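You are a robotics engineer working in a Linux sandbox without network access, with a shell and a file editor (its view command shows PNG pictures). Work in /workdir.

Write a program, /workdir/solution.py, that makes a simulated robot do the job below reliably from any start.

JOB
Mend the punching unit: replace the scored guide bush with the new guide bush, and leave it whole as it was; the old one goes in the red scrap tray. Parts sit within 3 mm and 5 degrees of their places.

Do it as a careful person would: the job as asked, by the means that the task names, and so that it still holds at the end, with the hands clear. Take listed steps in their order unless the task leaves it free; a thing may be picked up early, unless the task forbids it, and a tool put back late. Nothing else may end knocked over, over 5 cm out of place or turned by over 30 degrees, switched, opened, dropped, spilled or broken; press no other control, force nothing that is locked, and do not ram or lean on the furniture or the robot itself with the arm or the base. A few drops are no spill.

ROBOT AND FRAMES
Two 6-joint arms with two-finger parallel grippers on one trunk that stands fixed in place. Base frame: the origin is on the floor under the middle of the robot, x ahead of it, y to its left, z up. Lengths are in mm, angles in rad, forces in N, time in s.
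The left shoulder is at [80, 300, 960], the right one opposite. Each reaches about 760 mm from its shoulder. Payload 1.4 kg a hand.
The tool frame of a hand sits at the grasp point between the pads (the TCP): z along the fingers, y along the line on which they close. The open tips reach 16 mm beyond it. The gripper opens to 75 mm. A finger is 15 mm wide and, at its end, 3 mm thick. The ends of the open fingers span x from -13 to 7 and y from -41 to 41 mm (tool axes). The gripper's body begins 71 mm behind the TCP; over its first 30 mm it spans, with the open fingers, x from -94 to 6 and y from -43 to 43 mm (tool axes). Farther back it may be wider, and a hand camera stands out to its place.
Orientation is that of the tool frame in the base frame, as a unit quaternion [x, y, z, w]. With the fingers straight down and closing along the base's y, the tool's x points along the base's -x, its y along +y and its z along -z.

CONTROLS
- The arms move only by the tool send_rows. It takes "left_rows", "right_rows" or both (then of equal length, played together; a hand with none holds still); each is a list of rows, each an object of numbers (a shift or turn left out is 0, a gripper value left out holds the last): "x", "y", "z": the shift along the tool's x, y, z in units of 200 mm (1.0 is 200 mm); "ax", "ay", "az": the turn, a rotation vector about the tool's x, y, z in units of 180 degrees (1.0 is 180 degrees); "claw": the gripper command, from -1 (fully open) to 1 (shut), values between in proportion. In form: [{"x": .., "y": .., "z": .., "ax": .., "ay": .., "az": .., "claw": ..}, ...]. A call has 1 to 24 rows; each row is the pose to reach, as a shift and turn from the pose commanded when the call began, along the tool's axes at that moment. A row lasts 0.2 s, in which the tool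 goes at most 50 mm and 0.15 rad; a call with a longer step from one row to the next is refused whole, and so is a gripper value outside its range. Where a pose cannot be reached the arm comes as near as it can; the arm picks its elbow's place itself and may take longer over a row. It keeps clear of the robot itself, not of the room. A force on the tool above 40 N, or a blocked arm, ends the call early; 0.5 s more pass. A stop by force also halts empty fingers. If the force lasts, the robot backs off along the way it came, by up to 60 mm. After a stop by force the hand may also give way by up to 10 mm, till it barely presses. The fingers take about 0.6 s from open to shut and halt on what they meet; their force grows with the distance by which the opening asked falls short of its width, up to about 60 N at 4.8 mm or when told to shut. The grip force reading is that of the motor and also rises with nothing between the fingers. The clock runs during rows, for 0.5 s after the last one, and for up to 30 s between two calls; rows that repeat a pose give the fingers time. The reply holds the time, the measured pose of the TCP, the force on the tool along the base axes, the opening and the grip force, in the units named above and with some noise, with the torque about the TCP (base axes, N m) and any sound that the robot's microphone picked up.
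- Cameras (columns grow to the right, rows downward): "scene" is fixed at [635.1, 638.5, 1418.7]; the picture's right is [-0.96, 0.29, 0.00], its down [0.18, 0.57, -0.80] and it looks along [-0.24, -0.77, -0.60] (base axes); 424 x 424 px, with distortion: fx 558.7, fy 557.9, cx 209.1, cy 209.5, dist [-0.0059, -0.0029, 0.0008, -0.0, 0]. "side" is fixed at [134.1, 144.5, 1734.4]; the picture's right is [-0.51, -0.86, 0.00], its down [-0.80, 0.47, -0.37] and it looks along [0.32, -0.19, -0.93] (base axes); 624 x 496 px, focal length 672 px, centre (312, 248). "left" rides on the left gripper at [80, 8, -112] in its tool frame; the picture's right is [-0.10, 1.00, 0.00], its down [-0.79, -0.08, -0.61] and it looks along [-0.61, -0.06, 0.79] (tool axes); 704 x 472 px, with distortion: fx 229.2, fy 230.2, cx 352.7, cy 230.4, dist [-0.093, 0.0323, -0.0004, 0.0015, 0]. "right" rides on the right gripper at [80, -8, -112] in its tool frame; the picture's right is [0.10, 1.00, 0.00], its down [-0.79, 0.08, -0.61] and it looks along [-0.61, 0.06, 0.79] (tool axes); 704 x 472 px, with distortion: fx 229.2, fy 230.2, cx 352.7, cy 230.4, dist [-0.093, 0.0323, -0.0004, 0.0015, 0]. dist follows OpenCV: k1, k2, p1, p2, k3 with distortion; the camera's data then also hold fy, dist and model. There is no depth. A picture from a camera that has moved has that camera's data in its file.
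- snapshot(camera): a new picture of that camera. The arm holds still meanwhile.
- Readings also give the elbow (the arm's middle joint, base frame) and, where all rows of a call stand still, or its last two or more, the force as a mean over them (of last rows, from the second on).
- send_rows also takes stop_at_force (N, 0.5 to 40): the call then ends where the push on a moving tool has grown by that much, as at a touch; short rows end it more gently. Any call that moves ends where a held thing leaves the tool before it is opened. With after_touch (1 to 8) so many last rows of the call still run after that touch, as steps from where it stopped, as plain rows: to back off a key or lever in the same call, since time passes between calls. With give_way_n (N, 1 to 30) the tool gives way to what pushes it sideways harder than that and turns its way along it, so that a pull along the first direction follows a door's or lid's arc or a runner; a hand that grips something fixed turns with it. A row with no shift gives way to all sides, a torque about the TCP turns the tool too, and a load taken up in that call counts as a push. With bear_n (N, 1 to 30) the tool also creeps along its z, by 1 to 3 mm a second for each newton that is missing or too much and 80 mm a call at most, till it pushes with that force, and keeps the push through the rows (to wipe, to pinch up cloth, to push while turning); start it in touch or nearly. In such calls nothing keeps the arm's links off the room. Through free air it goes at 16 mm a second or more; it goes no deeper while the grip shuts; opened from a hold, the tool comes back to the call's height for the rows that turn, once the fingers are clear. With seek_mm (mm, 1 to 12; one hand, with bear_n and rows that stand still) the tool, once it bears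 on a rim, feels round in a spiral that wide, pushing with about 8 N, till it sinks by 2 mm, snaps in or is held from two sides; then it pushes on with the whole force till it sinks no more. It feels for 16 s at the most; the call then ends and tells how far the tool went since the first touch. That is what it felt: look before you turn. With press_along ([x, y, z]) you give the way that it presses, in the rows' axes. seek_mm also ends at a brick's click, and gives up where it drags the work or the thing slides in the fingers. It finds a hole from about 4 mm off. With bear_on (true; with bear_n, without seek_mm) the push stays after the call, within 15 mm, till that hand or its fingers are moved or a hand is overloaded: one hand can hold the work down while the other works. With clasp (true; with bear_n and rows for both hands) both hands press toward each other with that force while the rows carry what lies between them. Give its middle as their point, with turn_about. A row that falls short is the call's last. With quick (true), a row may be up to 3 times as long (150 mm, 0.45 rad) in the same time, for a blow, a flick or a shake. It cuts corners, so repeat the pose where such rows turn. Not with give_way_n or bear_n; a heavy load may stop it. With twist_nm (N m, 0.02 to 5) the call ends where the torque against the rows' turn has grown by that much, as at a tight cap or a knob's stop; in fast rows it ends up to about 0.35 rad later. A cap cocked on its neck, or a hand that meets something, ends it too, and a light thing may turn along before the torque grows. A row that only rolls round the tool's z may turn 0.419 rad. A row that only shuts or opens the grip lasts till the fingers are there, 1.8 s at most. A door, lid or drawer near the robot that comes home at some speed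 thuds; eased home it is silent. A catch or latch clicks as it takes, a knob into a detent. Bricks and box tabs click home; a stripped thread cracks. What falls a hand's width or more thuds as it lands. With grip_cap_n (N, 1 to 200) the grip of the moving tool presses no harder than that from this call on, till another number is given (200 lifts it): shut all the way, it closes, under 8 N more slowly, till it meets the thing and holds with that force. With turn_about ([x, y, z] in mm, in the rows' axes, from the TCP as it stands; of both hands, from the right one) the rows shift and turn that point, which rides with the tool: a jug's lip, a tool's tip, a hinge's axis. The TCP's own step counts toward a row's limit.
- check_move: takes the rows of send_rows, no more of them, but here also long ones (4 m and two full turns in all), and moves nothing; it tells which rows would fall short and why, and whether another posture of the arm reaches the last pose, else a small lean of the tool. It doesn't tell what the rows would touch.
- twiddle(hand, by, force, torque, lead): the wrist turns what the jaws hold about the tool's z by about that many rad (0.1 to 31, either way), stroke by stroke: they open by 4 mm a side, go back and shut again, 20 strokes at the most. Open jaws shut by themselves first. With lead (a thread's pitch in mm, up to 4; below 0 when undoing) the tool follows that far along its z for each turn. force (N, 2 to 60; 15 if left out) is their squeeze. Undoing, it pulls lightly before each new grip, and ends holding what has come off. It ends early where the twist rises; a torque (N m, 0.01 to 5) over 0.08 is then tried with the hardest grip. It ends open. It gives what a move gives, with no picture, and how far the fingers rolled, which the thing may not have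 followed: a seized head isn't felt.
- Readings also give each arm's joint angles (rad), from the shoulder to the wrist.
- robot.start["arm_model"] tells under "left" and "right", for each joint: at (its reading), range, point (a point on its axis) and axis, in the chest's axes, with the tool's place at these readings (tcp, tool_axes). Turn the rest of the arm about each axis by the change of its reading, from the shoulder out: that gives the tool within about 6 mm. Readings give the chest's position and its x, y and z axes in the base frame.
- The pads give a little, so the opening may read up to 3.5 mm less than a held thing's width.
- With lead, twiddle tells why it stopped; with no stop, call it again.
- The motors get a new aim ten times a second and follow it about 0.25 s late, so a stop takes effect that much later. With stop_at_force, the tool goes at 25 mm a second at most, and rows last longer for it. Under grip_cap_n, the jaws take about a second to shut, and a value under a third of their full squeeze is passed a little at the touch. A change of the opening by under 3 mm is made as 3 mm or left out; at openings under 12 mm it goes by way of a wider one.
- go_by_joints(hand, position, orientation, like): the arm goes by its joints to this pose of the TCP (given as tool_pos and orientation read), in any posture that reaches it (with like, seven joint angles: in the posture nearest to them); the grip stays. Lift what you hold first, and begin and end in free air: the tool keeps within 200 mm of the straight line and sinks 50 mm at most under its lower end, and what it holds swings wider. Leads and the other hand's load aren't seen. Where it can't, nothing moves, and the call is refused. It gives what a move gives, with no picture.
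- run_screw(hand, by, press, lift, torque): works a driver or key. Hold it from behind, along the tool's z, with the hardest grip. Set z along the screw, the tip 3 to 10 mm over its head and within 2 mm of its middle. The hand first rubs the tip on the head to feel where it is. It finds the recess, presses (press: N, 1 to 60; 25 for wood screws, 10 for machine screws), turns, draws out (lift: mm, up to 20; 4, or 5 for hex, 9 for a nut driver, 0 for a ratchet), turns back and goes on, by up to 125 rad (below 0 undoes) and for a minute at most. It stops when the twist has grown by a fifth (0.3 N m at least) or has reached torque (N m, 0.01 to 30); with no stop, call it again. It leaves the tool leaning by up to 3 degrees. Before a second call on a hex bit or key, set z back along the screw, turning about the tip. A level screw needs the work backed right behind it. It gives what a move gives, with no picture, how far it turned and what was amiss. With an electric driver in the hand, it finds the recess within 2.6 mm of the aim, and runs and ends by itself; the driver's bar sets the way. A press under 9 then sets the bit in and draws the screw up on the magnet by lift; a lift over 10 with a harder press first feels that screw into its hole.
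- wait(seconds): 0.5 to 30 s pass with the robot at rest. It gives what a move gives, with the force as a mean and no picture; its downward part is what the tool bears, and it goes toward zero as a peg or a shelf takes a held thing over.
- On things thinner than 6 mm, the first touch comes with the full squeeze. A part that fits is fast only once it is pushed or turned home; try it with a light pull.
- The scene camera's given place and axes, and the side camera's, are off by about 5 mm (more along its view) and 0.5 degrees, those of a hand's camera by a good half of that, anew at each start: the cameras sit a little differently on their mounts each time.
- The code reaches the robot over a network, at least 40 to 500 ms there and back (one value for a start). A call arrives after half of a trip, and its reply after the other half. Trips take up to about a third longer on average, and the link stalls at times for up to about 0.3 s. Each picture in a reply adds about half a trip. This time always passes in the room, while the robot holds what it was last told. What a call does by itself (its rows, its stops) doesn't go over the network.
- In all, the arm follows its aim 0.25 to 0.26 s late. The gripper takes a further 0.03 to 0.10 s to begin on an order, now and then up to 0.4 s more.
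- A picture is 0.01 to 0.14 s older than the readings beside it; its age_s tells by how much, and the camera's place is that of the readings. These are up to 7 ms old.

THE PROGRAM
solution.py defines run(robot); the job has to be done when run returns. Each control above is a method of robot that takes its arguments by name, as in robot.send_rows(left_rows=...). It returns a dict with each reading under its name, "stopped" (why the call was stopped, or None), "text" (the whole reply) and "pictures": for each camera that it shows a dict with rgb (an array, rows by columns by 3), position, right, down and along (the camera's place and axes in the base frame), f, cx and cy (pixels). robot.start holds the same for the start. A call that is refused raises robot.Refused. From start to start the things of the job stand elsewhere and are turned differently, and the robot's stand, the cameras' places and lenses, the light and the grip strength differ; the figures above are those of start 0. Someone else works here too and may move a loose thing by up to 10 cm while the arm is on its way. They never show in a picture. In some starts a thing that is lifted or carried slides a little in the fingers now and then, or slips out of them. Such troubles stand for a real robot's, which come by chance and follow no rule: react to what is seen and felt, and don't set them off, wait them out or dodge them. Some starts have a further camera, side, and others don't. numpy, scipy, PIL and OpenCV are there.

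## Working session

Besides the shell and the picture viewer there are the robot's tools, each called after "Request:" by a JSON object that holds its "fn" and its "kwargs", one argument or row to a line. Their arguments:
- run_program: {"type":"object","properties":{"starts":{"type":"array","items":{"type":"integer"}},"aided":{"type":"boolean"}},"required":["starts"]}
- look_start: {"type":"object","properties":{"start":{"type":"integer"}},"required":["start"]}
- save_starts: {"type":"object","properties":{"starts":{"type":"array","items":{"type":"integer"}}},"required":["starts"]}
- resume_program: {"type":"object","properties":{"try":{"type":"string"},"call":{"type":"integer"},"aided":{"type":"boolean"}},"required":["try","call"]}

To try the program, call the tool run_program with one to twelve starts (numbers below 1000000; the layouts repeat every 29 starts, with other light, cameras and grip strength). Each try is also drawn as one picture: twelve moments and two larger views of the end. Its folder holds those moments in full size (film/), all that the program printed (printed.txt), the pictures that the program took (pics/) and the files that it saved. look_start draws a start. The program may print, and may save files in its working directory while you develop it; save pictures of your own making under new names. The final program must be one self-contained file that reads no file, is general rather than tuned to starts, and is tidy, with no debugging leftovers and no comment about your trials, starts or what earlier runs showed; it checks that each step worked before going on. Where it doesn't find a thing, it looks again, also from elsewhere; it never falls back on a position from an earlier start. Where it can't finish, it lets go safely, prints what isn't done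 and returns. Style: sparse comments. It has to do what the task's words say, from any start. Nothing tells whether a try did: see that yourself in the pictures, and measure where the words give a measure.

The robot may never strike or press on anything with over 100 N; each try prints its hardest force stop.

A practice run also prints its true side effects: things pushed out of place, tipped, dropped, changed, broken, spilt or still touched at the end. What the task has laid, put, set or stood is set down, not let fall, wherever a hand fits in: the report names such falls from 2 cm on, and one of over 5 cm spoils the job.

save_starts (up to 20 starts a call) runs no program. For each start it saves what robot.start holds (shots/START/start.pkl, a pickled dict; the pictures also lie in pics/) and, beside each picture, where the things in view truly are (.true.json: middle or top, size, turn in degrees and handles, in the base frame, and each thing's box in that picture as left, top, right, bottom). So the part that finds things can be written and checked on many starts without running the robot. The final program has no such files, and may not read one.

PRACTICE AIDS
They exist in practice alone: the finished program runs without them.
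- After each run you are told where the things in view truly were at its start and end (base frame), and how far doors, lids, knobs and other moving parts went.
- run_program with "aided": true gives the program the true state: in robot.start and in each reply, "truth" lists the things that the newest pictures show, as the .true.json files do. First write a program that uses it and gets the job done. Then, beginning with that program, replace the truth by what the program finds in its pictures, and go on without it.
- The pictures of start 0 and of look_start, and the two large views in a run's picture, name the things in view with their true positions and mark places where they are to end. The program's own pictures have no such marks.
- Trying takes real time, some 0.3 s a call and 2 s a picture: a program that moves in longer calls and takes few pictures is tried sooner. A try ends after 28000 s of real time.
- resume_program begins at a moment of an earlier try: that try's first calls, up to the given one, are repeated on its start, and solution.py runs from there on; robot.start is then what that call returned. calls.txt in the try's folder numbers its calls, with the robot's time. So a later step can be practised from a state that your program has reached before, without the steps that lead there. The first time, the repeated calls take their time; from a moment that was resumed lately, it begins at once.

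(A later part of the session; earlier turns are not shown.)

```bash
cd /workdir && sed -n 1,420p solution.py
```

```text
from contextlib import suppress
from functools import cache
from itertools import islice, product

import cv2
import numpy as np
from scipy.ndimage import gaussian_filter
from scipy.spatial.transform import Rotation

X, Y, Z = np.eye(3)
I3 = np.eye(3)
rad = np.radians


def vec(*v):
    return np.array(v, float)


def norm(v):
    return np.linalg.norm(v, axis=-1)


def unit(v):
    return v / (norm(v)[..., None] + 1e-12)


def rot(v):
    return cv2.Rodrigues(np.asarray(v, float))[0]


def rotvec(R):
    return Rotation.from_matrix(R).as_rotvec()


def turn(a):
    return rot(Z * a)


def lean(yaw, pitch):
    """Tool axes with the fingers down, swung forward by pitch and heading along yaw."""
    return turn(yaw) @ rot(-Y * pitch) @ np.diag([-1.0, 1.0, -1.0])


def bearing(v):
    return np.arctan2(v[1], v[0])


def heading_of(R):
    return bearing(np.cross(R[:, 1], Z))


def pitch_of(R):
    return np.arctan2(-R[2, 0], -R[2, 2])


def spread(shift, angle):
    return np.diag(np.r_[np.broadcast_to(shift, 3), rad(np.broadcast_to(angle, 3))] ** 2)


class Trouble(Exception):
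    pass


class Missed(Trouble):
    """A step failed, but the part's place is known."""


class Astray(Trouble):
    """A part is not where it was thought to be."""


class Picture:
    def __init__(self, pic):
        self.img = pic["rgb"].astype(np.float32)
        self.R = Rotation.from_matrix(np.column_stack([pic["right"], pic["down"], pic["along"]])).as_matrix()
        self.t = np.array(pic["position"], float)
        self.f = vec(pic["f"], pic.get("fy", pic["f"]))
        self.c = vec(pic["cx"], pic["cy"])
        self.dist = np.array(pic.get("dist", np.zeros(5)), float)
        self.blurred = {}

    def slopes(self, blur):
        if blur not in self.blurred:
            soft = cv2.GaussianBlur(np.log(self.img + 12), (0, 0), blur)
            self.blurred[blur] = [cv2.Sobel(soft, -1, *d) * blur / 4 for d in ((1, 0), (0, 1))]
        return self.blurred[blur]

    def project(self, P):
        Q = (P - self.t) @ self.R
        z = np.maximum(Q[..., 2], 1.0)
        x, y = Q[..., 0] / z, Q[..., 1] / z
        r = np.minimum(x * x + y * y, 9.0)
        k1, k2, p1, p2, k3 = self.dist
        g = 1 + r * (k1 + r * (k2 + r * k3))
        uv = np.stack([x * g + 2 * p1 * x * y + p2 * (r + 2 * x * x), y * g + p1 * (r + 2 * y * y) + 2 * p2 * x * y], -1)
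        return np.clip(uv * self.f + self.c, -3000, 3000)

    def rays(self, uv):
        K = np.array([[self.f[0], 0, self.c[0]], [0, self.f[1], self.c[1]], [0, 0, 1]])
        xy = cv2.undistortPoints(np.asarray(uv, float).reshape(-1, 1, 2), K, self.dist).reshape(-1, 2)
        return np.c_[xy, np.ones(len(xy))] @ self.R.T

    def on_level(self, uv, z):
        d = self.rays(uv)
        return self.t + d * ((z - self.t[2]) / np.minimum(d[:, 2], -1e-3))[:, None]

    def inside(self, uv, margin=5):
        h, w = self.img.shape[:2]
        return (uv[..., 0] > margin) & (uv[..., 0] < w - 1 - margin) & (uv[..., 1] > margin) & (uv[..., 1] < h - 1 - margin)


def sample(img, uv):
    flat = uv.reshape(-1, 2).astype(np.float32)
    grid = np.resize(flat, (len(flat) // 1024 + 1, 1024, 2))
    out = cv2.remap(img, grid, None, cv2.INTER_LINEAR, borderMode=cv2.BORDER_REPLICATE)
    return out.reshape((-1,) + img.shape[2:])[:len(flat)].reshape(uv.shape[:-1] + img.shape[2:])


# An outline has one row per point: place, tangent, way inward, colour gained inward, 1 for a thin line.
ANY, GREEN, RED = vec(0, 0, 0), vec(-1, 1, 0), vec(1, -1, 0)
STEEL, DARK, YELLOW, GREY = vec(0, 0, 0), -vec(0.3, 0.3, 0.3), vec(0, 1, -1), vec(-0.25, -0.75, 1)


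def marks(P, T, D, colour, thin=0):
    cols = [np.broadcast_to(np.asarray(a, float), P.shape) for a in (P, T, D, colour)]
    return np.hstack(cols + [np.full((len(P), 1), float(thin))])


def line(a, b, inward, colour, thin=0, step=3.0, trim=2.0):
    a, b = vec(*a), vec(*b)
    length = norm(b - a)
    s = np.linspace(trim, length - trim, max(2, int(length / step)))
    return marks(a + s[:, None] * unit(b - a), unit(b - a), inward, colour, thin)


def normals(pic, edges, R, p):
    P = edges[:, :3] @ R.T + p
    uv = pic.project(P)
    along = unit(pic.project(P + 0.2 * edges[:, 3:6] @ R.T) - uv)
    n = along[:, ::-1] * (1, -1)
    n *= np.sign((n * (pic.project(P + 0.2 * edges[:, 6:9] @ R.T) - uv)).sum(1))[:, None]
    return P, uv, n


def find_edges(pic, edges, uv, n, reach):
    """Offset along the normal, and weight, of the picture's edge that best suits each point."""
    s = np.arange(-reach - 1.5, reach + 1.6, 0.5)
    at = uv[:, None] + np.arange(s[0] - 2.5, s[-1] + 2.6, 0.5)[:, None] * n[:, None]
    side = (n[:, ::-1] * (1, -1))[:, None]
    row = sum(sample(pic.img, at + k * side) for k in (-1.2, 0, 1.2)) / 3
    colour = edges[:, None, 9:12]

    def response(row):
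        step = row[:, 7:-3] + row[:, 6:-4] - row[:, 4:-6] - row[:, 3:-7]
        groove = row[:, 10:] + row[:, :-10] - 2 * row[:, 5:-5]
        change = np.where(edges[:, 12, None, None] > 0, groove, step)
        return np.where(norm(colour) > 0, (change * colour).sum(2), 0.4 * norm(change))

    e = 3 * response(row) / (row[:, 7:-3].mean(2) + row[:, 3:-7].mean(2) + row.mean((1, 2))[:, None] + 30)
    peaks = e[:, 3:-3] * (e[:, 3:-3] >= e[:, 2:-4]) * (e[:, 3:-3] >= e[:, 4:-2])
    i, k = np.arange(len(uv)), (peaks * (1 - 0.5 * (s[3:-3] / reach) ** 2)).argmax(1)
    weight = np.clip(peaks[i, k] / 0.25, 0, 1) * (peaks[i, k] > 0.06)
    # Blur shifts an edge toward its dark side, except in linear light.
    e = response((row / 255) ** 2.2)
    k = k + 1 + e[i[:, None], k[:, None] + np.arange(1, 6)].argmax(1)
    a, b, c = e[i, k - 1], e[i, k], e[i, k + 1]
    return s[k] + 0.5 * np.clip((a - c) / (2 * np.minimum(a - 2 * b + c, -1e-9)), -0.5, 0.5), weight


def fit_pose(pic, outline, R, p, cov, pivot=None, hidden=None, reaches=(5, 3, 2, 2), start=None):
    """Pulls a body's outline onto the picture's edges. cov is the doubt in its shift and its turn about pivot."""
    pivot = p if pivot is None else pivot
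    prior = np.linalg.inv(cov)
    x = np.zeros(6) if start is None else start.copy()

    def pose(x):
        Q = rot(x[3:])
        return Q @ R, pivot + Q @ (p - pivot) + x[:3]

    info, share, count = prior, 0.0, 0
    for reach in reaches:
        R1, p1 = pose(x)
        edges = outline(R1.T @ (pic.t - p1))
        P, uv, n = normals(pic, edges, R1, p1)
        seen = pic.inside(uv) if hidden is None else pic.inside(uv) & ~hidden(P)
        if seen.sum() < 8:
            return Fit(*pose(x), x, cov, 0.0, 0)
        edges, uv, n = edges[seen], uv[seen], n[seen]
        offset, weight = find_edges(pic, edges, uv, n, reach)
        goal = uv + n * offset[:, None]

        def miss(x):
            R2, p2 = pose(x)
            return ((pic.project(edges[:, :3] @ R2.T + p2) - goal) * n).sum(1)

        for _ in range(3):
            r = miss(x)
            J = np.column_stack([(miss(x + h) - r) / h.sum() for h in np.diag([1e-2] * 3 + [1e-4] * 3)])
            w = weight / (1 + (r / max(0.5, reach / 4)) ** 2) / 0.7 ** 2
            info = J.T @ (J * w[:, None]) + prior
            x = x - np.linalg.solve(info, J.T @ (w * r) + prior @ x)
        good = (weight > 0) & (np.abs(miss(x)) < 0.9)
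        share, count = good.mean(), int(good.sum())
    return Fit(*pose(x), x, np.linalg.inv(info), share, count)


class Fit:
    def __init__(self, R, p, x, cov, share, count):
        self.R, self.p, self.x, self.cov, self.share, self.count = R, p, x, cov, share, count


def match(pic, outline, spots, R, blur, hidden, tile=45):
    """For each spot: how well the outline suits the picture's edges there, and the share of it that is in sight."""
    gx, gy = pic.slopes(blur)
    out = np.zeros((2, len(spots)))
    tiles = np.unique(np.floor((spots - spots.min(0, initial=np.inf)) / tile), axis=0, return_inverse=True)[1].ravel()
    for k in np.unique(tiles):
        these = tiles == k
        middle = spots[these].mean(0)
        edges = outline((pic.t - middle) @ R)
        edges = edges[edges[:, 12] == 0]
        edges = edges[::len(edges) // 70 + 1]
        if not len(edges):
            continue
        P, _, n = normals(pic, edges, R, middle)
        uv = pic.project(P + (spots[these] - middle)[:, None])
        a, b = sample(gx, uv), sample(gy, uv)
        across, along = a * n[:, :1] + b * n[:, 1:], a * n[:, 1:] - b * n[:, :1]
        colour, u, v = edges[:, 9:12], (across ** 2).sum(2), (along ** 2).sum(2)
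        gain = (across * colour).sum(2)
        score = np.where(norm(colour) > 0, gain / np.sqrt(gain ** 2 + (along * colour).sum(2) ** 2 + 0.05 ** 2),
                         (u - v) / (u + v + 0.07 ** 2))
        seen = pic.inside(uv, 2) if hidden is None else pic.inside(uv, 2) & ~hidden(P)
        out[:, these] = (score * seen).mean(1), seen.mean(1)
    return out


def sweep(pic, outline, spots, turns=(I3,), blur=1.0, hidden=None):
    """Scores the outline at each spot and in each turn; yields (score, R, p), best first and well apart."""
    spots = spots[pic.inside(pic.project(spots), -20)]
    scores, seen = np.stack([match(pic, outline, spots, R, blur, hidden) for R in turns], 2)
    scores /= np.maximum(seen, 0.65)
    while scores.size and scores.max() > 0:
        i, k = np.unravel_index(scores.argmax(), scores.shape)
        yield scores[i, k], turns[k], spots[i]
        scores[np.ix_(norm(spots - spots[i]) < 20, [np.trace(R.T @ turns[k]) > 2.8 for R in turns])] = 0


def yaws(step, span=360):
    return [turn(a) for a in rad(np.arange(0, span, step))]


def grid(centre, reach, step):
    x, y = (np.arange(-r, r + 0.1, step) for r in np.broadcast_to(reach, 2))
    return centre + np.stack(np.meshgrid(x, y, [0.0]), -1).reshape(-1, 3)


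class Arm:
    def __init__(self, model, chest):
        keep = [i for i, a in enumerate(model["axis"]) if norm(vec(*a)) > 0.5]
        self.keep = keep
        self.q0 = vec(*model["at"])[keep]
        self.limits = np.array(model["range"])[keep]
        self.points = np.array(model["point"])[keep] + chest
        self.axes = unit(np.array(model["axis"])[keep])
        self.tcp = vec(*model["tcp"]) + chest
        self.R0 = Rotation.from_matrix(np.array(model["tool_axes"]).T).as_matrix()

    def forward(self, q):
        R, t, points, axes = I3, np.zeros(3), [], []
        for point, axis, a in zip(self.points, self.axes, q - self.q0):
            points.append(R @ point + t)
            axes.append(R @ axis)
            Q = rot(axis * a)
            t, R = t + R @ (point - Q @ point), R @ Q
        p = R @ self.tcp + t
        return p, R @ self.R0, np.vstack([np.cross(axes, p - np.array(points)).T, np.array(axes).T])

    def inverse(self, p, R, q):
        scale = vec(1, 1, 1, 200, 200, 200)
        for _ in range(40):
            p1, R1, J = self.forward(q)
            e = np.r_[p - p1, rotvec(R @ R1.T)] * scale
            if norm(e) < 0.01:
                break
            J = J * scale[:, None]
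            dq = np.linalg.solve(J.T @ J + 4 * np.eye(6), J.T @ e)
            q = np.clip(q + dq * min(1, 0.4 / np.abs(dq).max()), self.limits[:, 0], self.limits[:, 1])
        return q, norm(e)


def finger_outline(gap):
    out = []
    for s in (-1, 1):
        tip, end, corner, front, kink, heel = ((x, s * (gap / 2 + u), z) for x, u, z in (
            (6.4, 0, 13.8), (6.4, 2.5, 13.8), (-6.5, 0, 14.1), (-33.6, 0, -25), (6.5, 7.3, -12.7), (6.3, 22.1, -48)))
        out += [line(tip, end, -Z, DARK, step=0.8, trim=0.7), line(tip, corner, s * Y, DARK, step=4, trim=3),
                line(corner, front, s * Y, DARK), line(end, kink, -s * Y, DARK), line(kink, heel, -s * Y, DARK)]
    return np.vstack(out)


def circle(z, r, colour=ANY, x=0.0, inward=0.0):
    a = np.linspace(0, 2 * np.pi, int(4 * r), endpoint=False)
    out = np.c_[np.cos(a), np.sin(a), 0 * a]
    return marks(r * out + vec(x, 0, z), out[:, [1, 0, 2]] * (-1, 1, 0), inward - out, colour)


def flanks(eye, steps, sparse=1.8):
    for (low, high, r, colour), s in product(steps, (-1, 1)):
        if high - low > 3 and norm(eye[:2]) > r:
            way = turn(s * np.arccos(r / norm(eye[:2]))) @ unit(eye * (1, 1, 0))
            yield line(r * way + low * Z, r * way + high * Z, -way, colour, step=1.8 if r > 6 else sparse, trim=1.2)


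def behind_cylinder(eye, P, low, high, r):
    d = eye - P
    ends = (vec(low, high)[:, None] - P[:, 2]) / np.where(np.abs(d[:, 2]) < 1e-6, 1e-6, d[:, 2])
    first, last = np.maximum(ends.min(0), 0), np.minimum(ends.max(0), 1)
    s = np.clip(-(P[:, :2] * d[:, :2]).sum(1) / ((d[:, :2] ** 2).sum(1) + 1e-9), first, last)
    return (first < last) & (norm(P[:, :2] + s[:, None] * d[:, :2]) < r)


def behind_box(eye, P, low, high):
    d = np.where(np.abs(eye - P) < 1e-6, 1e-6, eye - P)
    a, b = (low - P) / d, (high - P) / d
    return np.maximum(np.minimum(a, b).max(1), 0) < np.minimum(np.maximum(a, b).min(1), 1)


class Round:
    """A turned part along z: cylinders (low, high, radius, colour or None if not drawn) and bores (z, radius).
    level is the fingertips' height on it when it stands; lying and leans are its tilts in degrees when it has fallen."""

    def __init__(self, steps, bores=(), level=0.0, lying=90.0, leans=(22, 42, 62, 102, 122, 141, 160, 180)):
        self.steps, self.level, self.lying, self.leans = steps, level, rad(lying), rad(leans)
        self.high = max(step[1] for step in steps)
        low, high, self.radius, _ = max(steps, key=lambda step: step[2])
        self.waist = (low + high) / 2
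        self.tinted = [(low, high, r, float(colour is not STEEL)) for low, high, r, colour in steps]
        self.drawn = [step for step in steps if step[3] is not None]
        self.rims = np.vstack([circle(z, r) for low, high, r, _ in self.drawn for z in (low, high)[high - low < 3:]]
                              + [circle(z, r, DARK) for z, r in bores])
        self.hoops = np.vstack([circle(z, r, tinted, inward=inward)[::3] for low, high, r, tinted in self.tinted
                                for z, inward in ((low, Z), (high, -Z))])
        self.hull = np.array([r * R[0] + z * Z for low, high, r, _ in steps
                              for z in np.linspace(low, high, 2 + int((high - low) / 20)) for R in yaws(45)])

    def hides(self, eye, P, grow=-0.1):
        return np.any([behind_cylinder(eye, P, low - grow, high + grow, r + grow) for low, high, r, _ in self.steps], 0)

    def aside(self, P, R):
        axis = R[:2, 2]
        s = np.clip(P[..., :2] @ axis / (axis @ axis + 1e-9), 0, self.high)
        return norm(P[..., :2] - s[..., None] * axis) - self.radius

    def outline(self, eye):
        out = np.vstack([self.rims, *flanks(eye, self.drawn)])
        return out[~self.hides(eye, out[:, :3])]

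    def silhouette(self, eye, hue):
        out = np.vstack([self.hoops, *flanks(eye, self.tinted, 4.5)])
        out[:, 9:12] = np.where(out[:, 9:12], hue, GREY)
        P = out[:, :3]
        return out[~self.hides(eye, P, -0.3) & ~self.hides(2 * P - eye, P, -0.3) & (np.abs(out[:, 3:6] @ unit(eye)) < 0.87)]


class Box:
    """An upright box standing on z = 0, with further marks on its top."""

    def __init__(self, x, y, high, colour=ANY, top=()):
        self.hull = np.array([(x[0], y[0], 0), (x[1], y[1], high)], float)
        self.high, self.colour, self.top = high, colour, list(top)

    def hides(self, eye, P, grow=-0.1):
        return behind_box(eye, P, self.hull[0] - grow, self.hull[1] + grow)

    def aside(self, P, R):
        d = np.maximum(self.hull[0] - P @ R, P @ R - self.hull[1])[..., :2]
        return norm(np.maximum(d, 0)) + np.minimum(d.max(-1), 0)

    def outline(self, eye):
        (x0, y0, _), (x1, y1, h) = self.hull
        ring = [vec(x0, y0, 0), vec(x1, y0, 0), vec(x1, y1, 0), vec(x0, y1, 0)]
        sides = [(a, b, np.cross(Z, unit(b - a))) for a, b in zip(ring, ring[1:] + ring[:1])]
        facing = [(eye - a) @ inward < 0 for a, _, inward in sides]
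        out = list(self.top)
        for i, (a, b, inward) in enumerate(sides):
            out.append(line(a + h * Z, b + h * Z, inward, ANY if facing[i] else self.colour))
            if facing[i]:
                out.append(line(a, b, Z, self.colour))
            if facing[i] != facing[i - 1]:
                out.append(line(a, a + h * Z, b - a if facing[i] else inward, self.colour))
        return np.vstack(out)


class Thing:
    """A shape and its place; p is None while the place is unknown. A part has its home in the unit."""

    def __init__(self, name, shape, home=None, hue=None):
        self.name, self.shape, self.whole, self.home, self.hue = name, shape, shape, home, hue
        self.R, self.p = I3, None

    def hides(self, eye, P):
        return self.shape.hides((eye - self.p) @ self.R, (P - self.p) @ self.R, 1.5) & (self.shape is not TRAY)

    def aside(self, P):
        return self.shape.aside(P - self.p, self.R)

    def top(self):
        return self.hull()[:, 2].max()

    def gap_to(self, P):
        side, above = self.aside(P), P[:, 2] - self.top()
        if self.shape is TRAY:
            side = np.abs(side + 2) - 2
        return np.where((side > 0) & (above > 0), np.hypot(side, above), np.maximum(side, above))

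    def upright(self):
        return self.R[2, 2] > (0.92 if self.shape is BARE_PUNCH else 0.95)

    def waist(self):
```

```bash
cd /workdir && sed -n 420,800p solution.py
```

```text
    def waist(self):
        return self.p + self.shape.waist * self.R[:, 2]

    def base(self):
        """Where the part would stand if it were set upright about the place where it is gripped."""
        return self.p + self.shape.level * (self.R[:, 2] - Z)

    def hull(self):
        return self.p + self.shape.hull @ self.R.T


def punch_shape(collar):
    return Round([(0.8, collar, 4.95, STEEL), (collar, collar + 10, 16.8, STEEL), (collar + 10, 90, 4.95, STEEL),
                  (90, 101.7, 11, DARK), (101.7, 103.7, 9.4, DARK)], level=collar + 1.5, lying=82)


def bush_shape(colour):
    return Round([(0, 3, 11, None), (3, 38.7, 12, colour), (38.7, 48, 17.7, colour), (48, 55, 7.6, None)], [(55, 5.5)], 40, 80.5)


# The unit's own frame is the world: origin on the bench under the punch, y from the nose to the back, z up.
TOP, NOSE, BACK, HALF = 82.0, -25.8, 136.8, 26.0
BENCH, TRAY_FLOOR, WIDE_HOLE = 740.0, 4.0, -65.7
FRAME = Box((-HALF, HALF), (NOSE, BACK), TOP)
HOLE = circle(30, 5.9, DARK)
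BLOCK = Box((-95.7, 28.3), (-26, 26), 30, ANY, [HOLE, circle(30, 12.65, DARK, WIDE_HOLE)])
TRAY = Box((-65, 65), (-50, 50), 28, RED)
OLD_BUSH, NEW_BUSH = bush_shape(ANY), bush_shape(YELLOW)
SPRING = Round([(0, 1.2, 15, None), (1.2, 34, 15.75, RED)], [(0, 8.4), (34, 8.4)], 10, leans=(22, 42, 62))
PUNCH = punch_shape(80)
BARE_PUNCH = Round([(0.8, 90, 4.95, STEEL), (90, 101.7, 11, DARK), (101.7, 103.7, 9.4, DARK)], level=91, lying=86)
RING = Round([(0, 10, 16.7, ANY)], [(10, 5.8)], lying=0, leans=())
HEAD = Round([(0, 11.7, 10.85, DARK), (11.7, 13.7, 9.4, DARK)])
# The collar with the punch standing in it: sunk in a hole, or on the same level.
COLLAR, FLAT_COLLAR = (Round([(0, 10, 16.7, ANY), (10, 22, 4.95, ANY), (22, 66, 5, None), (66, 104, 11, None)], level=2) for _ in range(2))
STACK = Round([(82, 92, 18, ANY), (92, 126, 15.8, RED), (126, 136, 17, ANY), (136, 150, 11, DARK)])


def frame_outline(eye):
    s = 1.0 if eye[0] > 0 else -1.0
    far, rim, face = -s * 24.9, s * 25.25, s * HALF
    out = [line((rim, NOSE, 81.25), (rim, BACK, 81.25), Z, GREEN, 1)]
    if eye[2] > TOP + 10:
        out.append(line((far, NOSE, TOP), (far, BACK, TOP), s * X, GREEN))
    for y, inward, ledges in ((NOSE, Y, (TOP, 50, 28.4)), (BACK, -Y, (TOP,))):
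        if (y - eye[1]) * inward[1] > 15:
            out += [line((far, y, z), (-far, y, z), -Z, ANY) for z in ledges]
            out += [line((-s * 24.6, y, low), (-s * 24.6, y, high), s * X, GREEN) for low, high in ((1, 26), (52, 80))]
        elif (y - eye[1]) * inward[1] < 0 and eye[2] > TOP + 10:
            out.append(line((far, y, TOP), (-far, y, TOP), inward, GREEN))
    if abs(eye[0]) > HALF + 15:
        out += [line((face, 135.5, 1), (face, 135.5, 80.5), -Y, GREEN), line((face, -24.4, 0.8), (face, 135.5, 0.8), Z, GREEN),
                line((face, -24.5, 52), (face, -24.5, 80.5), Y, GREEN), line((face, -24.3, 1), (face, -24.3, 26), Y, GREEN),
                line((rim, NOSE, 27.7), (rim, 66, 27.7), Z, GREEN, 1)]
        if s < 0:
            out += [line((face, 66, 24), (face, 122, 24), -Z, -DARK), line((face, 66, 4.3), (face, 66, 24), Y, -DARK),
                    line((face, 121.9, 4.3), (face, 121.9, 24), -Y, -DARK)]
    return np.vstack(out)


def seek_frame(pic, hidden, reach=56):
    """Rough shift and turn of the frame's outline that best fits the green in the picture."""
    soft = cv2.GaussianBlur(pic.img, (0, 0), 1)
    green = np.clip((soft[..., 1] - soft[..., 0]) / (soft.sum(2) + 20) * 10, 0, 1)
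    green = cv2.GaussianBlur(green, (0, 0), 2)
    edges = frame_outline(pic.t)
    edges = edges[(edges[:, 12] == 0) & (edges[:, 10] == 1) & ~hidden(edges[:, :3]) & pic.inside(pic.project(edges[:, :3]))]
    if len(edges) < 8:
        return []
    middle = edges[:, :3].mean(0)
    sight = unit(middle - pic.t)
    shifts = np.mgrid[-reach:reach + 1:2, -reach:reach + 1:2].reshape(2, -1).T
    found = []
    for roll in rad([-8, -4, 0, 4, 8]):
        for depth in (-24, -12, 0, 12, 24):
            R = rot(sight * roll)
            p = middle - R @ middle + sight * depth
            _, uv, n = normals(pic, edges, R, p)
            at = uv + shifts[:, None]
            score = (sample(green, at + 3 * n) - sample(green, at - 3 * n)).sum(1)
            centre = pic.project(middle) + shifts[score.argmax()]
            swing = rot(np.cross(sight, unit(pic.rays(centre)[0])))
            found.append((score.max(), swing @ R, pic.t + swing @ (p - pic.t)))
    return [f[1:] for f in sorted(found, key=lambda f: -f[0])[:4]]


def unit_outline(eye):
    frame, stack = frame_outline(eye), STACK.outline(eye)
    return np.vstack([frame[~STACK.hides(eye, frame[:, :3])], stack[np.abs(stack[:, 5]) > 0.5]])


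def seek_unit(pic, hidden):
    """The unit's best fit anywhere on the bench, for a picture placed in the base frame."""
    soft = cv2.GaussianBlur(pic.img, (0, 0), 2)
    green = (soft[..., 1] - np.maximum(soft[..., 0], soft[..., 2])) / (soft.sum(2) + 20)
    spots = grid(vec(450, 0, BENCH), (400, 750), 8)
    uv = pic.project(spots + 60 * Z)
    spots = spots[pic.inside(uv) & (sample(cv2.dilate(green, np.ones((9, 9))), uv) > 0.02)]
    fits = []
    for score, R, p in islice(sweep(pic, unit_outline, spots, yaws(10), 2.5, hidden), 5):
        fit = fit_pose(pic, frame_outline, R, p, spread(15, 4), p + R @ vec(0, 55, 50),
                       lambda P: hidden(P) | STACK.hides((pic.t - p) @ R, (P - p) @ R, 2), (8, 6, 4, 3, 2))
        if score > 0.55 and fit.share > 0.78 and fit.count > 120:
            fits.append(fit)
    return max(fits, key=lambda f: f.count * f.share, default=None)


def tint(pic, spots, r, z, hue):
    """How much more of a hue there is in a ring at each spot than round about it."""
    inner, outer = (np.log(sample(pic.img, pic.project(spots[..., None, :] + ring[::len(ring) // 16, :3])) + 8) @ hue
                    for ring in (circle(z, r), circle(0, 2 * r + 30)))
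    return inner.mean(-1) - np.median(outer, -1)


def seek(pic, thing, centre, reach, hidden, rise=0.01):
    """The best fit within reach of centre and within rise of its level, or None. A turned part keeps its tilt."""
    shape, blur = thing.shape, max(1.0, 300 / norm(centre - pic.t))
    if shape is BLOCK:
        holes = list(islice(sweep(pic, lambda eye: HOLE, grid(centre, reach, 2), blur=0.8 * blur, hidden=hidden), 8))
        found = [c for _, _, p in holes for c in islice(sweep(pic, shape.outline, p[None], yaws(4), 1.2 * blur, hidden), 1)]
        least = 0.56
    elif shape is TRAY:
        spots = grid(centre, reach, 6)
        spots = spots[tint(pic, spots, 32, 15, RED) > 0.2]
        found, least = list(islice(sweep(pic, shape.outline, spots, yaws(6, 180), 2 * blur, hidden), 2)), 0.6
    else:
        spots = grid(centre, reach, 3 if reach > 30 else 1.5)
        if shape is NEW_BUSH and reach > 30:
            spots = spots[tint(pic, spots, 13, 48, YELLOW) > 0.15]
        outlines = [shape.outline] + [lambda eye: shape.silhouette(eye, thing.hue)] * (not thing.upright())
        found, least = [c for outline in outlines for c in islice(sweep(pic, outline, spots, [thing.R], blur, hidden), 2)], 0.42
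    fits = []
    for score, R, p in sorted(found, key=lambda c: -c[0])[:2 if thing.upright() else 4]:
        pivot = p if thing.upright() else p + shape.waist * R[:, 2]
        fit = fit_pose(pic, shape.outline, R, p, spread((4, 4, rise), (0.01, 0.01, 3)), pivot, hidden, (4, 3, 2, 2))
        if thing.upright() and score > least and fit.share > (0.3 if shape is TRAY else 0.45):
            return fit
        if not thing.upright() and score + fit.share > 0.9:
            fits.append((score + 2 * fit.share, len(fits), fit))
    if shape is BLOCK and reach < 30 and holes and holes[0][0] > 0.7:
        return fit_pose(pic, lambda eye: HOLE, thing.R, holes[0][2], spread((3, 3, rise), 0.01), None, hidden, (3, 2, 2))
    return max(fits)[2] if fits else None


def coloured(views, hue, P, grow=5):
    """How much each point stands out by a hue in each view; NaN where it is out of sight."""
    out = []
    for pic, hidden in views:
        uv = pic.project(P)
        shade = cv2.GaussianBlur(np.log(pic.img + 8) @ hue, (0, 0), 2)
        shade = cv2.dilate(shade - cv2.blur(shade, (71, 71)), np.ones((grow, grow)))
        out.append(np.where(pic.inside(uv) & ~hidden(P), sample(shade, uv), np.nan))
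    return np.array(out)


def rated(views, shape, hue, R, spots, likely):
    score, seen = sum(match(pic, lambda eye: shape.silhouette(eye, hue), spots, R, 2.5, hidden) for pic, hidden in views)
    return [(s, likely, R, p) for s, p in zip(score / np.maximum(seen, 1.4) + 0.1 * likely, spots) if s > 0.35]


def resting_poses(views, shape, hue, centre, ground):
    """Rough poses of a part that stands, lies or leans on the ground."""
    spots = grid(centre, 140, 4)
    colour = np.fmax(*(np.fmin.reduce(coloured(views, hue, spots + (ground(spots) + z)[:, None] * Z))
                       for z in (min(14, shape.high), shape.waist)))
    spots = spots[np.argsort(-colour)[:400]]
    for tilt in {0, shape.lying, *shape.leans}:
        for R in yaws(360 / (1 + int(shape.high * np.sin(tilt) / 3))):
            R = R @ rot(Y * tilt)
            hull = (shape.hull - shape.waist * Z) @ R.T
            z = (ground(spots[:, None] + hull) - hull[:, 2]).max(1)
            yield from rated(views, shape, hue, R, spots + z[:, None] * Z - shape.waist * R[:, 2], tilt in (0, shape.lying))


def punch_poses(views, hue, centre, ground):
    """Rough poses of the punch: its head is a dark spot from all sides, and a grey bar runs from it."""
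    spots = (grid(centre, 140, 3) + np.arange(11, 205, 3)[:, None, None] * Z).reshape(-1, 3)
    dark = np.nansum(np.minimum(coloured(views, hue, spots, 1), 1), 0)
    dark = gaussian_filter(dark.reshape(-1, 94, 94), 1.5).ravel() * (spots[:, 2] > ground(spots) + 6)
    turns = [R @ rot(Y * tilt) for tilt in rad(np.arange(0, 181, 2.5)) for R in yaws(2.5 / (np.sin(tilt) + 0.007))]
    axes = np.array(turns)[:, :, 2]
    for _ in range(20):
        head = spots[dark.argmax()]
        bars = head - np.arange(25, 96, 7)[:, None, None] * axes
        grey = np.minimum(coloured(views, GREY, bars.reshape(-1, 3), 1), 0.25)
        grey = np.nan_to_num(grey, nan=0.05).reshape(-1, len(axes)).mean(0) * (bars[-1, :, 2] > -4)
        k = grey.argmax()
        yield grey[k] * dark.max(), False, turns[k], head - BARE_PUNCH.waist * axes[k]
        dark[norm(spots - head) < 14] = 0


def standing_poses(views, hue, centre, ground):
    """Rough poses of the punch if it stands in its collar."""
    spots = grid(centre, 110, 2.5)
    rings = rated(views, RING, GREY, I3, spots + ground(spots)[:, None] * Z, False)
    for _, _, _, p in sorted(rings, key=lambda c: -c[0])[:1]:
        for v in grid(np.zeros(3), 21, 3):
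            R = rot(rad(v))
            yield from rated(views, punch_shape(1), hue, R, (p + 5 * (Z - R[:, 2]))[None], False)


def seek_fallen(views, shape, hue, centre, ground, holes):
    """The best (merit, R, p) for a turned part that lies near centre in any way, or stands in one of the holes."""
    found = rated(views, shape, hue, I3, holes, True)
    if shape is BARE_PUNCH:
        found += [*punch_poses(views, hue, centre, ground), *standing_poses(views, hue, centre, ground)]
    else:
        found += resting_poses(views, shape, hue, centre, ground)
    best, tried = (0, I3, centre), []
    for _, likely, R, p in sorted(found, key=lambda c: -c[0])[:2000]:
        rivals = [A is R for kind, A, a in tried if kind == likely and norm(a - p) < 50]
        if len(tried) > 24 or len(rivals) > 3 or sum(rivals) > 1:
            continue
        tried.append((likely, R, p))
        cov = doubt = spread((3, 3, 0.3), (0.5, 0.5, 5)) if likely else spread(3, 6)
        total = np.zeros(3)
        for k, (pic, hidden) in enumerate(views * 3):
            fit = fit_pose(pic, shape.outline, R, p, cov, p + shape.waist * R[:, 2], hidden, (6, 4, 2) if k < 3 else (4, 2, 2))
            R, p, cov = fit.R, fit.p, fit.cov + 0.15 * doubt
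            if k >= 2 * len(views):
                score, seen = match(pic, lambda eye: shape.silhouette(eye, hue), p[None], R, 1.5, hidden)[:, 0]
                total += score, fit.share * seen, seen
        merit = total[:2].sum() / max(total[2], 1.4) + 0.1 * likely
        if merit > best[0]:
            best = merit, R, p
    return best


def seek_collar(views, R, p):
    """The punch's pose, bettered by its collar, and how far that is from its tip; None if it is not on the punch."""
    head, offsets = p + BARE_PUNCH.waist * R[:, 2], np.arange(-12, 81)
    swings = [R @ rot(v / 100) for v in sorted(grid(np.zeros(3), 9, 1.5), key=norm)]
    spots = np.array([head + (offsets[:, None] - BARE_PUNCH.waist) * A[:, 2] for A in swings]).reshape(-1, 3)
    score, seen = sum(match(pic, lambda eye: RING.silhouette(eye, GREY), spots, R, 2, hidden, 15) for pic, hidden in views)
    score = (score / np.maximum(seen, 1.2) * (spots[:, 2] > -4)).reshape(len(swings), -1) - np.linspace(0, 0.1, len(swings))[:, None]
    i, k = np.unravel_index(score.argmax(), score.shape)
    if score.max() < 0.48 or offsets[k] < -5 - 4 * (R[2, 2] > 0.9):
        return R, p, None
    return swings[i], head - BARE_PUNCH.waist * swings[i][:, 2], max(int(offsets[k]), 1)


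def seek_slid(pic, part, hidden):
    """The best fit of a held part that may have slid down in the fingers or swung about their line."""
    found, waist, jaws = [], part.waist(), pic.axes[:, 1]
    for R in [rot(jaws * a) @ part.R for a in rad(np.arange(-28, 29, 4))]:
        spots = waist - part.shape.waist * R[:, 2] + np.arange(-14, 7, 1.5)[:, None] * Z
        found += islice(sweep(pic, part.shape.outline, spots, [R], hidden=hidden), 1)
    cov = spread((1, 1, 2), 0.3)
    cov[3:, 3:] += np.outer(jaws, jaws) * rad(3) ** 2
    fits = [fit_pose(pic, part.shape.outline, R, p, cov, p + part.shape.waist * R[:, 2], hidden, (4, 3, 2, 2))
            for _, R, p in [(0, part.R, part.p)] + sorted(found, key=lambda c: -c[0])[:3]]
    return max(fits, key=lambda fit: fit.share)


def slid(pic, shape, R, p, span, hidden=None):
    """How far along its axis from p the shape is seen."""
    spots = p + np.arange(*span, 0.5)[:, None] * R[:, 2]
    score, _, place = next(sweep(pic, shape.outline, spots, [R], 0.8, hidden), (0, R, p))
    return (place - p) @ R[:, 2] if score > 0.3 else np.inf


# For each joint: the lag from friction, the least step it makes (rad), and its stiffness (N mm / rad).
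PLAY = vec(3, 15, 11, 11, 5, 6) / 1000
COARSE = vec(0, 6, 0, 0, 6, 10) / 1000
STIFF = vec(80, 80, 80, 10, 10, 10) * 1000


def hand_points(gap):
    """Points on the outside of fingers, gripper and camera, in the tool frame."""
    rings = ((16, -4, 3), (6, -13, 5), (-4, -20, 6), (-14, -27, 8), (-25, -34, 13), (-37, -48, 18), (-48, -62, 22), (-60, -78, 22))
    points = [(x, s * (gap / 2 + u), z) for z, front, wide in rings for s in (-1, 1)
              for x, u in ((7, 0), (7, wide), (front, 0), (front, wide), (front / 2, wide))]
    points += [(x, y, z) for x in (7, -25, -60, -94) for y in (-45, -20, 0, 20, 45) for z in (-71, -101)]
    points += [(x, y, z) for x, z in ((35, -100), (62, -95), (85, -88), (103, -103), (105, -125)) for y in (-28, -10, 10, 28)]
    return np.array(points, float)


def behind_hand(eye, P, gap):
    hidden = behind_box(eye, P, vec(-94, -60, -101), vec(10, 60, -58))
    for s in (-1, 1):
        for front, wide, back, tip in ((-8, 6, -14, 16), (-20, 9, -14, 4), (-36, 15, -30, -10), (-62, 22, -60, -24)):
            y = sorted((s * (gap / 2 - 1), s * (gap / 2 + wide)))
            hidden |= behind_box(eye, P, vec(front, y[0], back), vec(8, y[1], tip))
    return hidden


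def between(start, end, step):
    """Poses on the straight way to end."""
    (p0, R0), (p1, R1) = start, end
    twist = rotvec(R1 @ R0.T)
    n = int(max(norm(p1 - p0) / step, norm(twist) / 0.09)) + 1
    return [(p0 + (p1 - p0) * k / n, rot(twist * k / n) @ R0) for k in range(1, n + 1)]


class Hand:
    """One arm. Its readings are tied to the world by an error (shift, turn) and the unit's place (yaw, origin)."""

    def __init__(self, robot, side, things):
        self.robot, self.side, self.things = robot, side, things
        self.arm = Arm(robot.start["arm_model"][side], vec(*robot.start["chest position"]))
        self.shoulder = self.arm.points[0]
        self.take(robot.start)
        self.aim, self.goal, self.lead, self.trim = self.q, self.q, np.zeros(6), np.zeros(6)
        self.state, self.doubt, self.last_look, self.held = np.zeros(10), None, (self.p, self.R), None
        pic = Picture(robot.start["pictures"][side])
        self.cam_R, self.cam_t = self.R.T @ pic.R, self.R.T @ (pic.t - self.p)
        self.mount, self.mount_looks = Fit(I3, np.zeros(3), np.zeros(6), spread(3.5, 0.3), 0, 0), 0
        self.calibrate(pic)

    def calibrate(self, pic):
        """Finds how the camera sits on its mount from the open fingers in its picture."""
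        pic.R, pic.t = self.cam_R, self.cam_t
        edges, start, reaches = finger_outline(74.85), None, (2, 2)
        if not self.mount_looks:
            light = cv2.GaussianBlur(np.log(pic.img.mean(2) + 10), (0, 0), 1)
            _, _, n = normals(pic, edges, I3, np.zeros(3))
            shifts = np.mgrid[-10:11:2, -10:11, -9:10:3].reshape(3, -1).T
            uv = pic.project(edges[:, :3] + shifts[:, None])
            best = (sample(light, uv - 2 * n) - sample(light, uv + 2 * n)).mean(1).argmax()
            start, reaches = np.r_[shifts[best], 0.0, 0.0, 0.0], (4, 2, 2)
        fit = fit_pose(pic, lambda eye: edges, self.mount.R, self.mount.p, self.mount.cov, None, None, reaches, start)
        if fit.share > 0.7:
            self.mount, self.mount_looks = fit, self.mount_looks + 1

    def take(self, reply):
        self.p = vec(*reply[self.side + "_tool_pos"])
        self.R = Rotation.from_quat(reply[self.side + "_orientation"]).as_matrix()
        self.q = self.arm.inverse(self.p, self.R, vec(*reply[self.side + "_joint angles"])[self.arm.keep])[0]
        self.gap = reply[self.side + "_finger_gap"]

    def settle(self, place):
        """Starts afresh from a rough place of the unit; what stands beside it stays where it was."""
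        W = turn(-place[0])
        for thing in self.things:
            if thing.p is not None and thing is not self.held and FRAME.aside(thing.p, I3) > 0:
                p = W @ (turn(self.state[6]) @ thing.p + self.state[7:] - place[1:])
                thing.R, thing.p = W @ turn(self.state[6]) @ thing.R, vec(*p[:2], thing.p[2])
        self.state = np.r_[np.zeros(6), place]
        self.doubt = np.diag(np.r_[[8.0] * 3, rad([3, 3, 3, 5]), 35, 35, 8] ** 2)

    def swing(self, p):
        return turn(bearing(p - self.shoulder))

    def to_world(self, p, R, state=None):
        e = self.state if state is None else state
        A, W = self.swing(p), turn(-e[6])
        return W @ (p + A @ e[:3] - e[7:]), W @ rot(A @ e[3:6]) @ R

    def to_read(self, p, R):
        e = self.state
        true = turn(e[6]) @ p + e[7:]
        A = self.swing(true - self.swing(true) @ e[:3])
        return true - A @ e[:3], rot(-A @ e[3:6]) @ turn(e[6]) @ R

    def pose(self):
        return self.to_world(self.p, self.R)

    def outward(self, p):
        return (p - turn(-self.state[6]) @ (self.shoulder - self.state[7:])) * (1, 1, 0)

    def heading(self, p):
        return bearing(self.outward(p))

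    def reaches(self, p, R):
        q, miss = self.arm.inverse(*self.to_read(p, R), self.q)
        return miss < 1 and q[1] > -0.55 and q[2] > 0.8 and min((q - self.arm.limits[:, 0]).min(), (self.arm.limits[:, 1] - q).min()) > 0.07

    def eased(self, p, R):
        """The orientation nearest to R, leaning along the arm, in which p can be reached."""
        across = turn(self.heading(p)) @ -Y
        for a in sorted(range(-21, 43, 3), key=abs):
            if self.reaches(p, rot(across * rad(a)) @ R):
                return rot(across * rad(a)) @ R
        raise Missed("a place is out of the arm's reach")

    def send(self, aims, gap=None):
        """Plays the joints' aims. False if the arm was stopped or fell short."""
        fine = []
        for a, b in zip([self.aim] + aims, aims):
            (p0, R0, _), (p1, R1, _) = self.arm.forward(a), self.arm.forward(b)
            n = int(max(norm(p1 - p0) / 36, norm(rotvec(R1 @ R0.T)) / 0.12)) + 1
```

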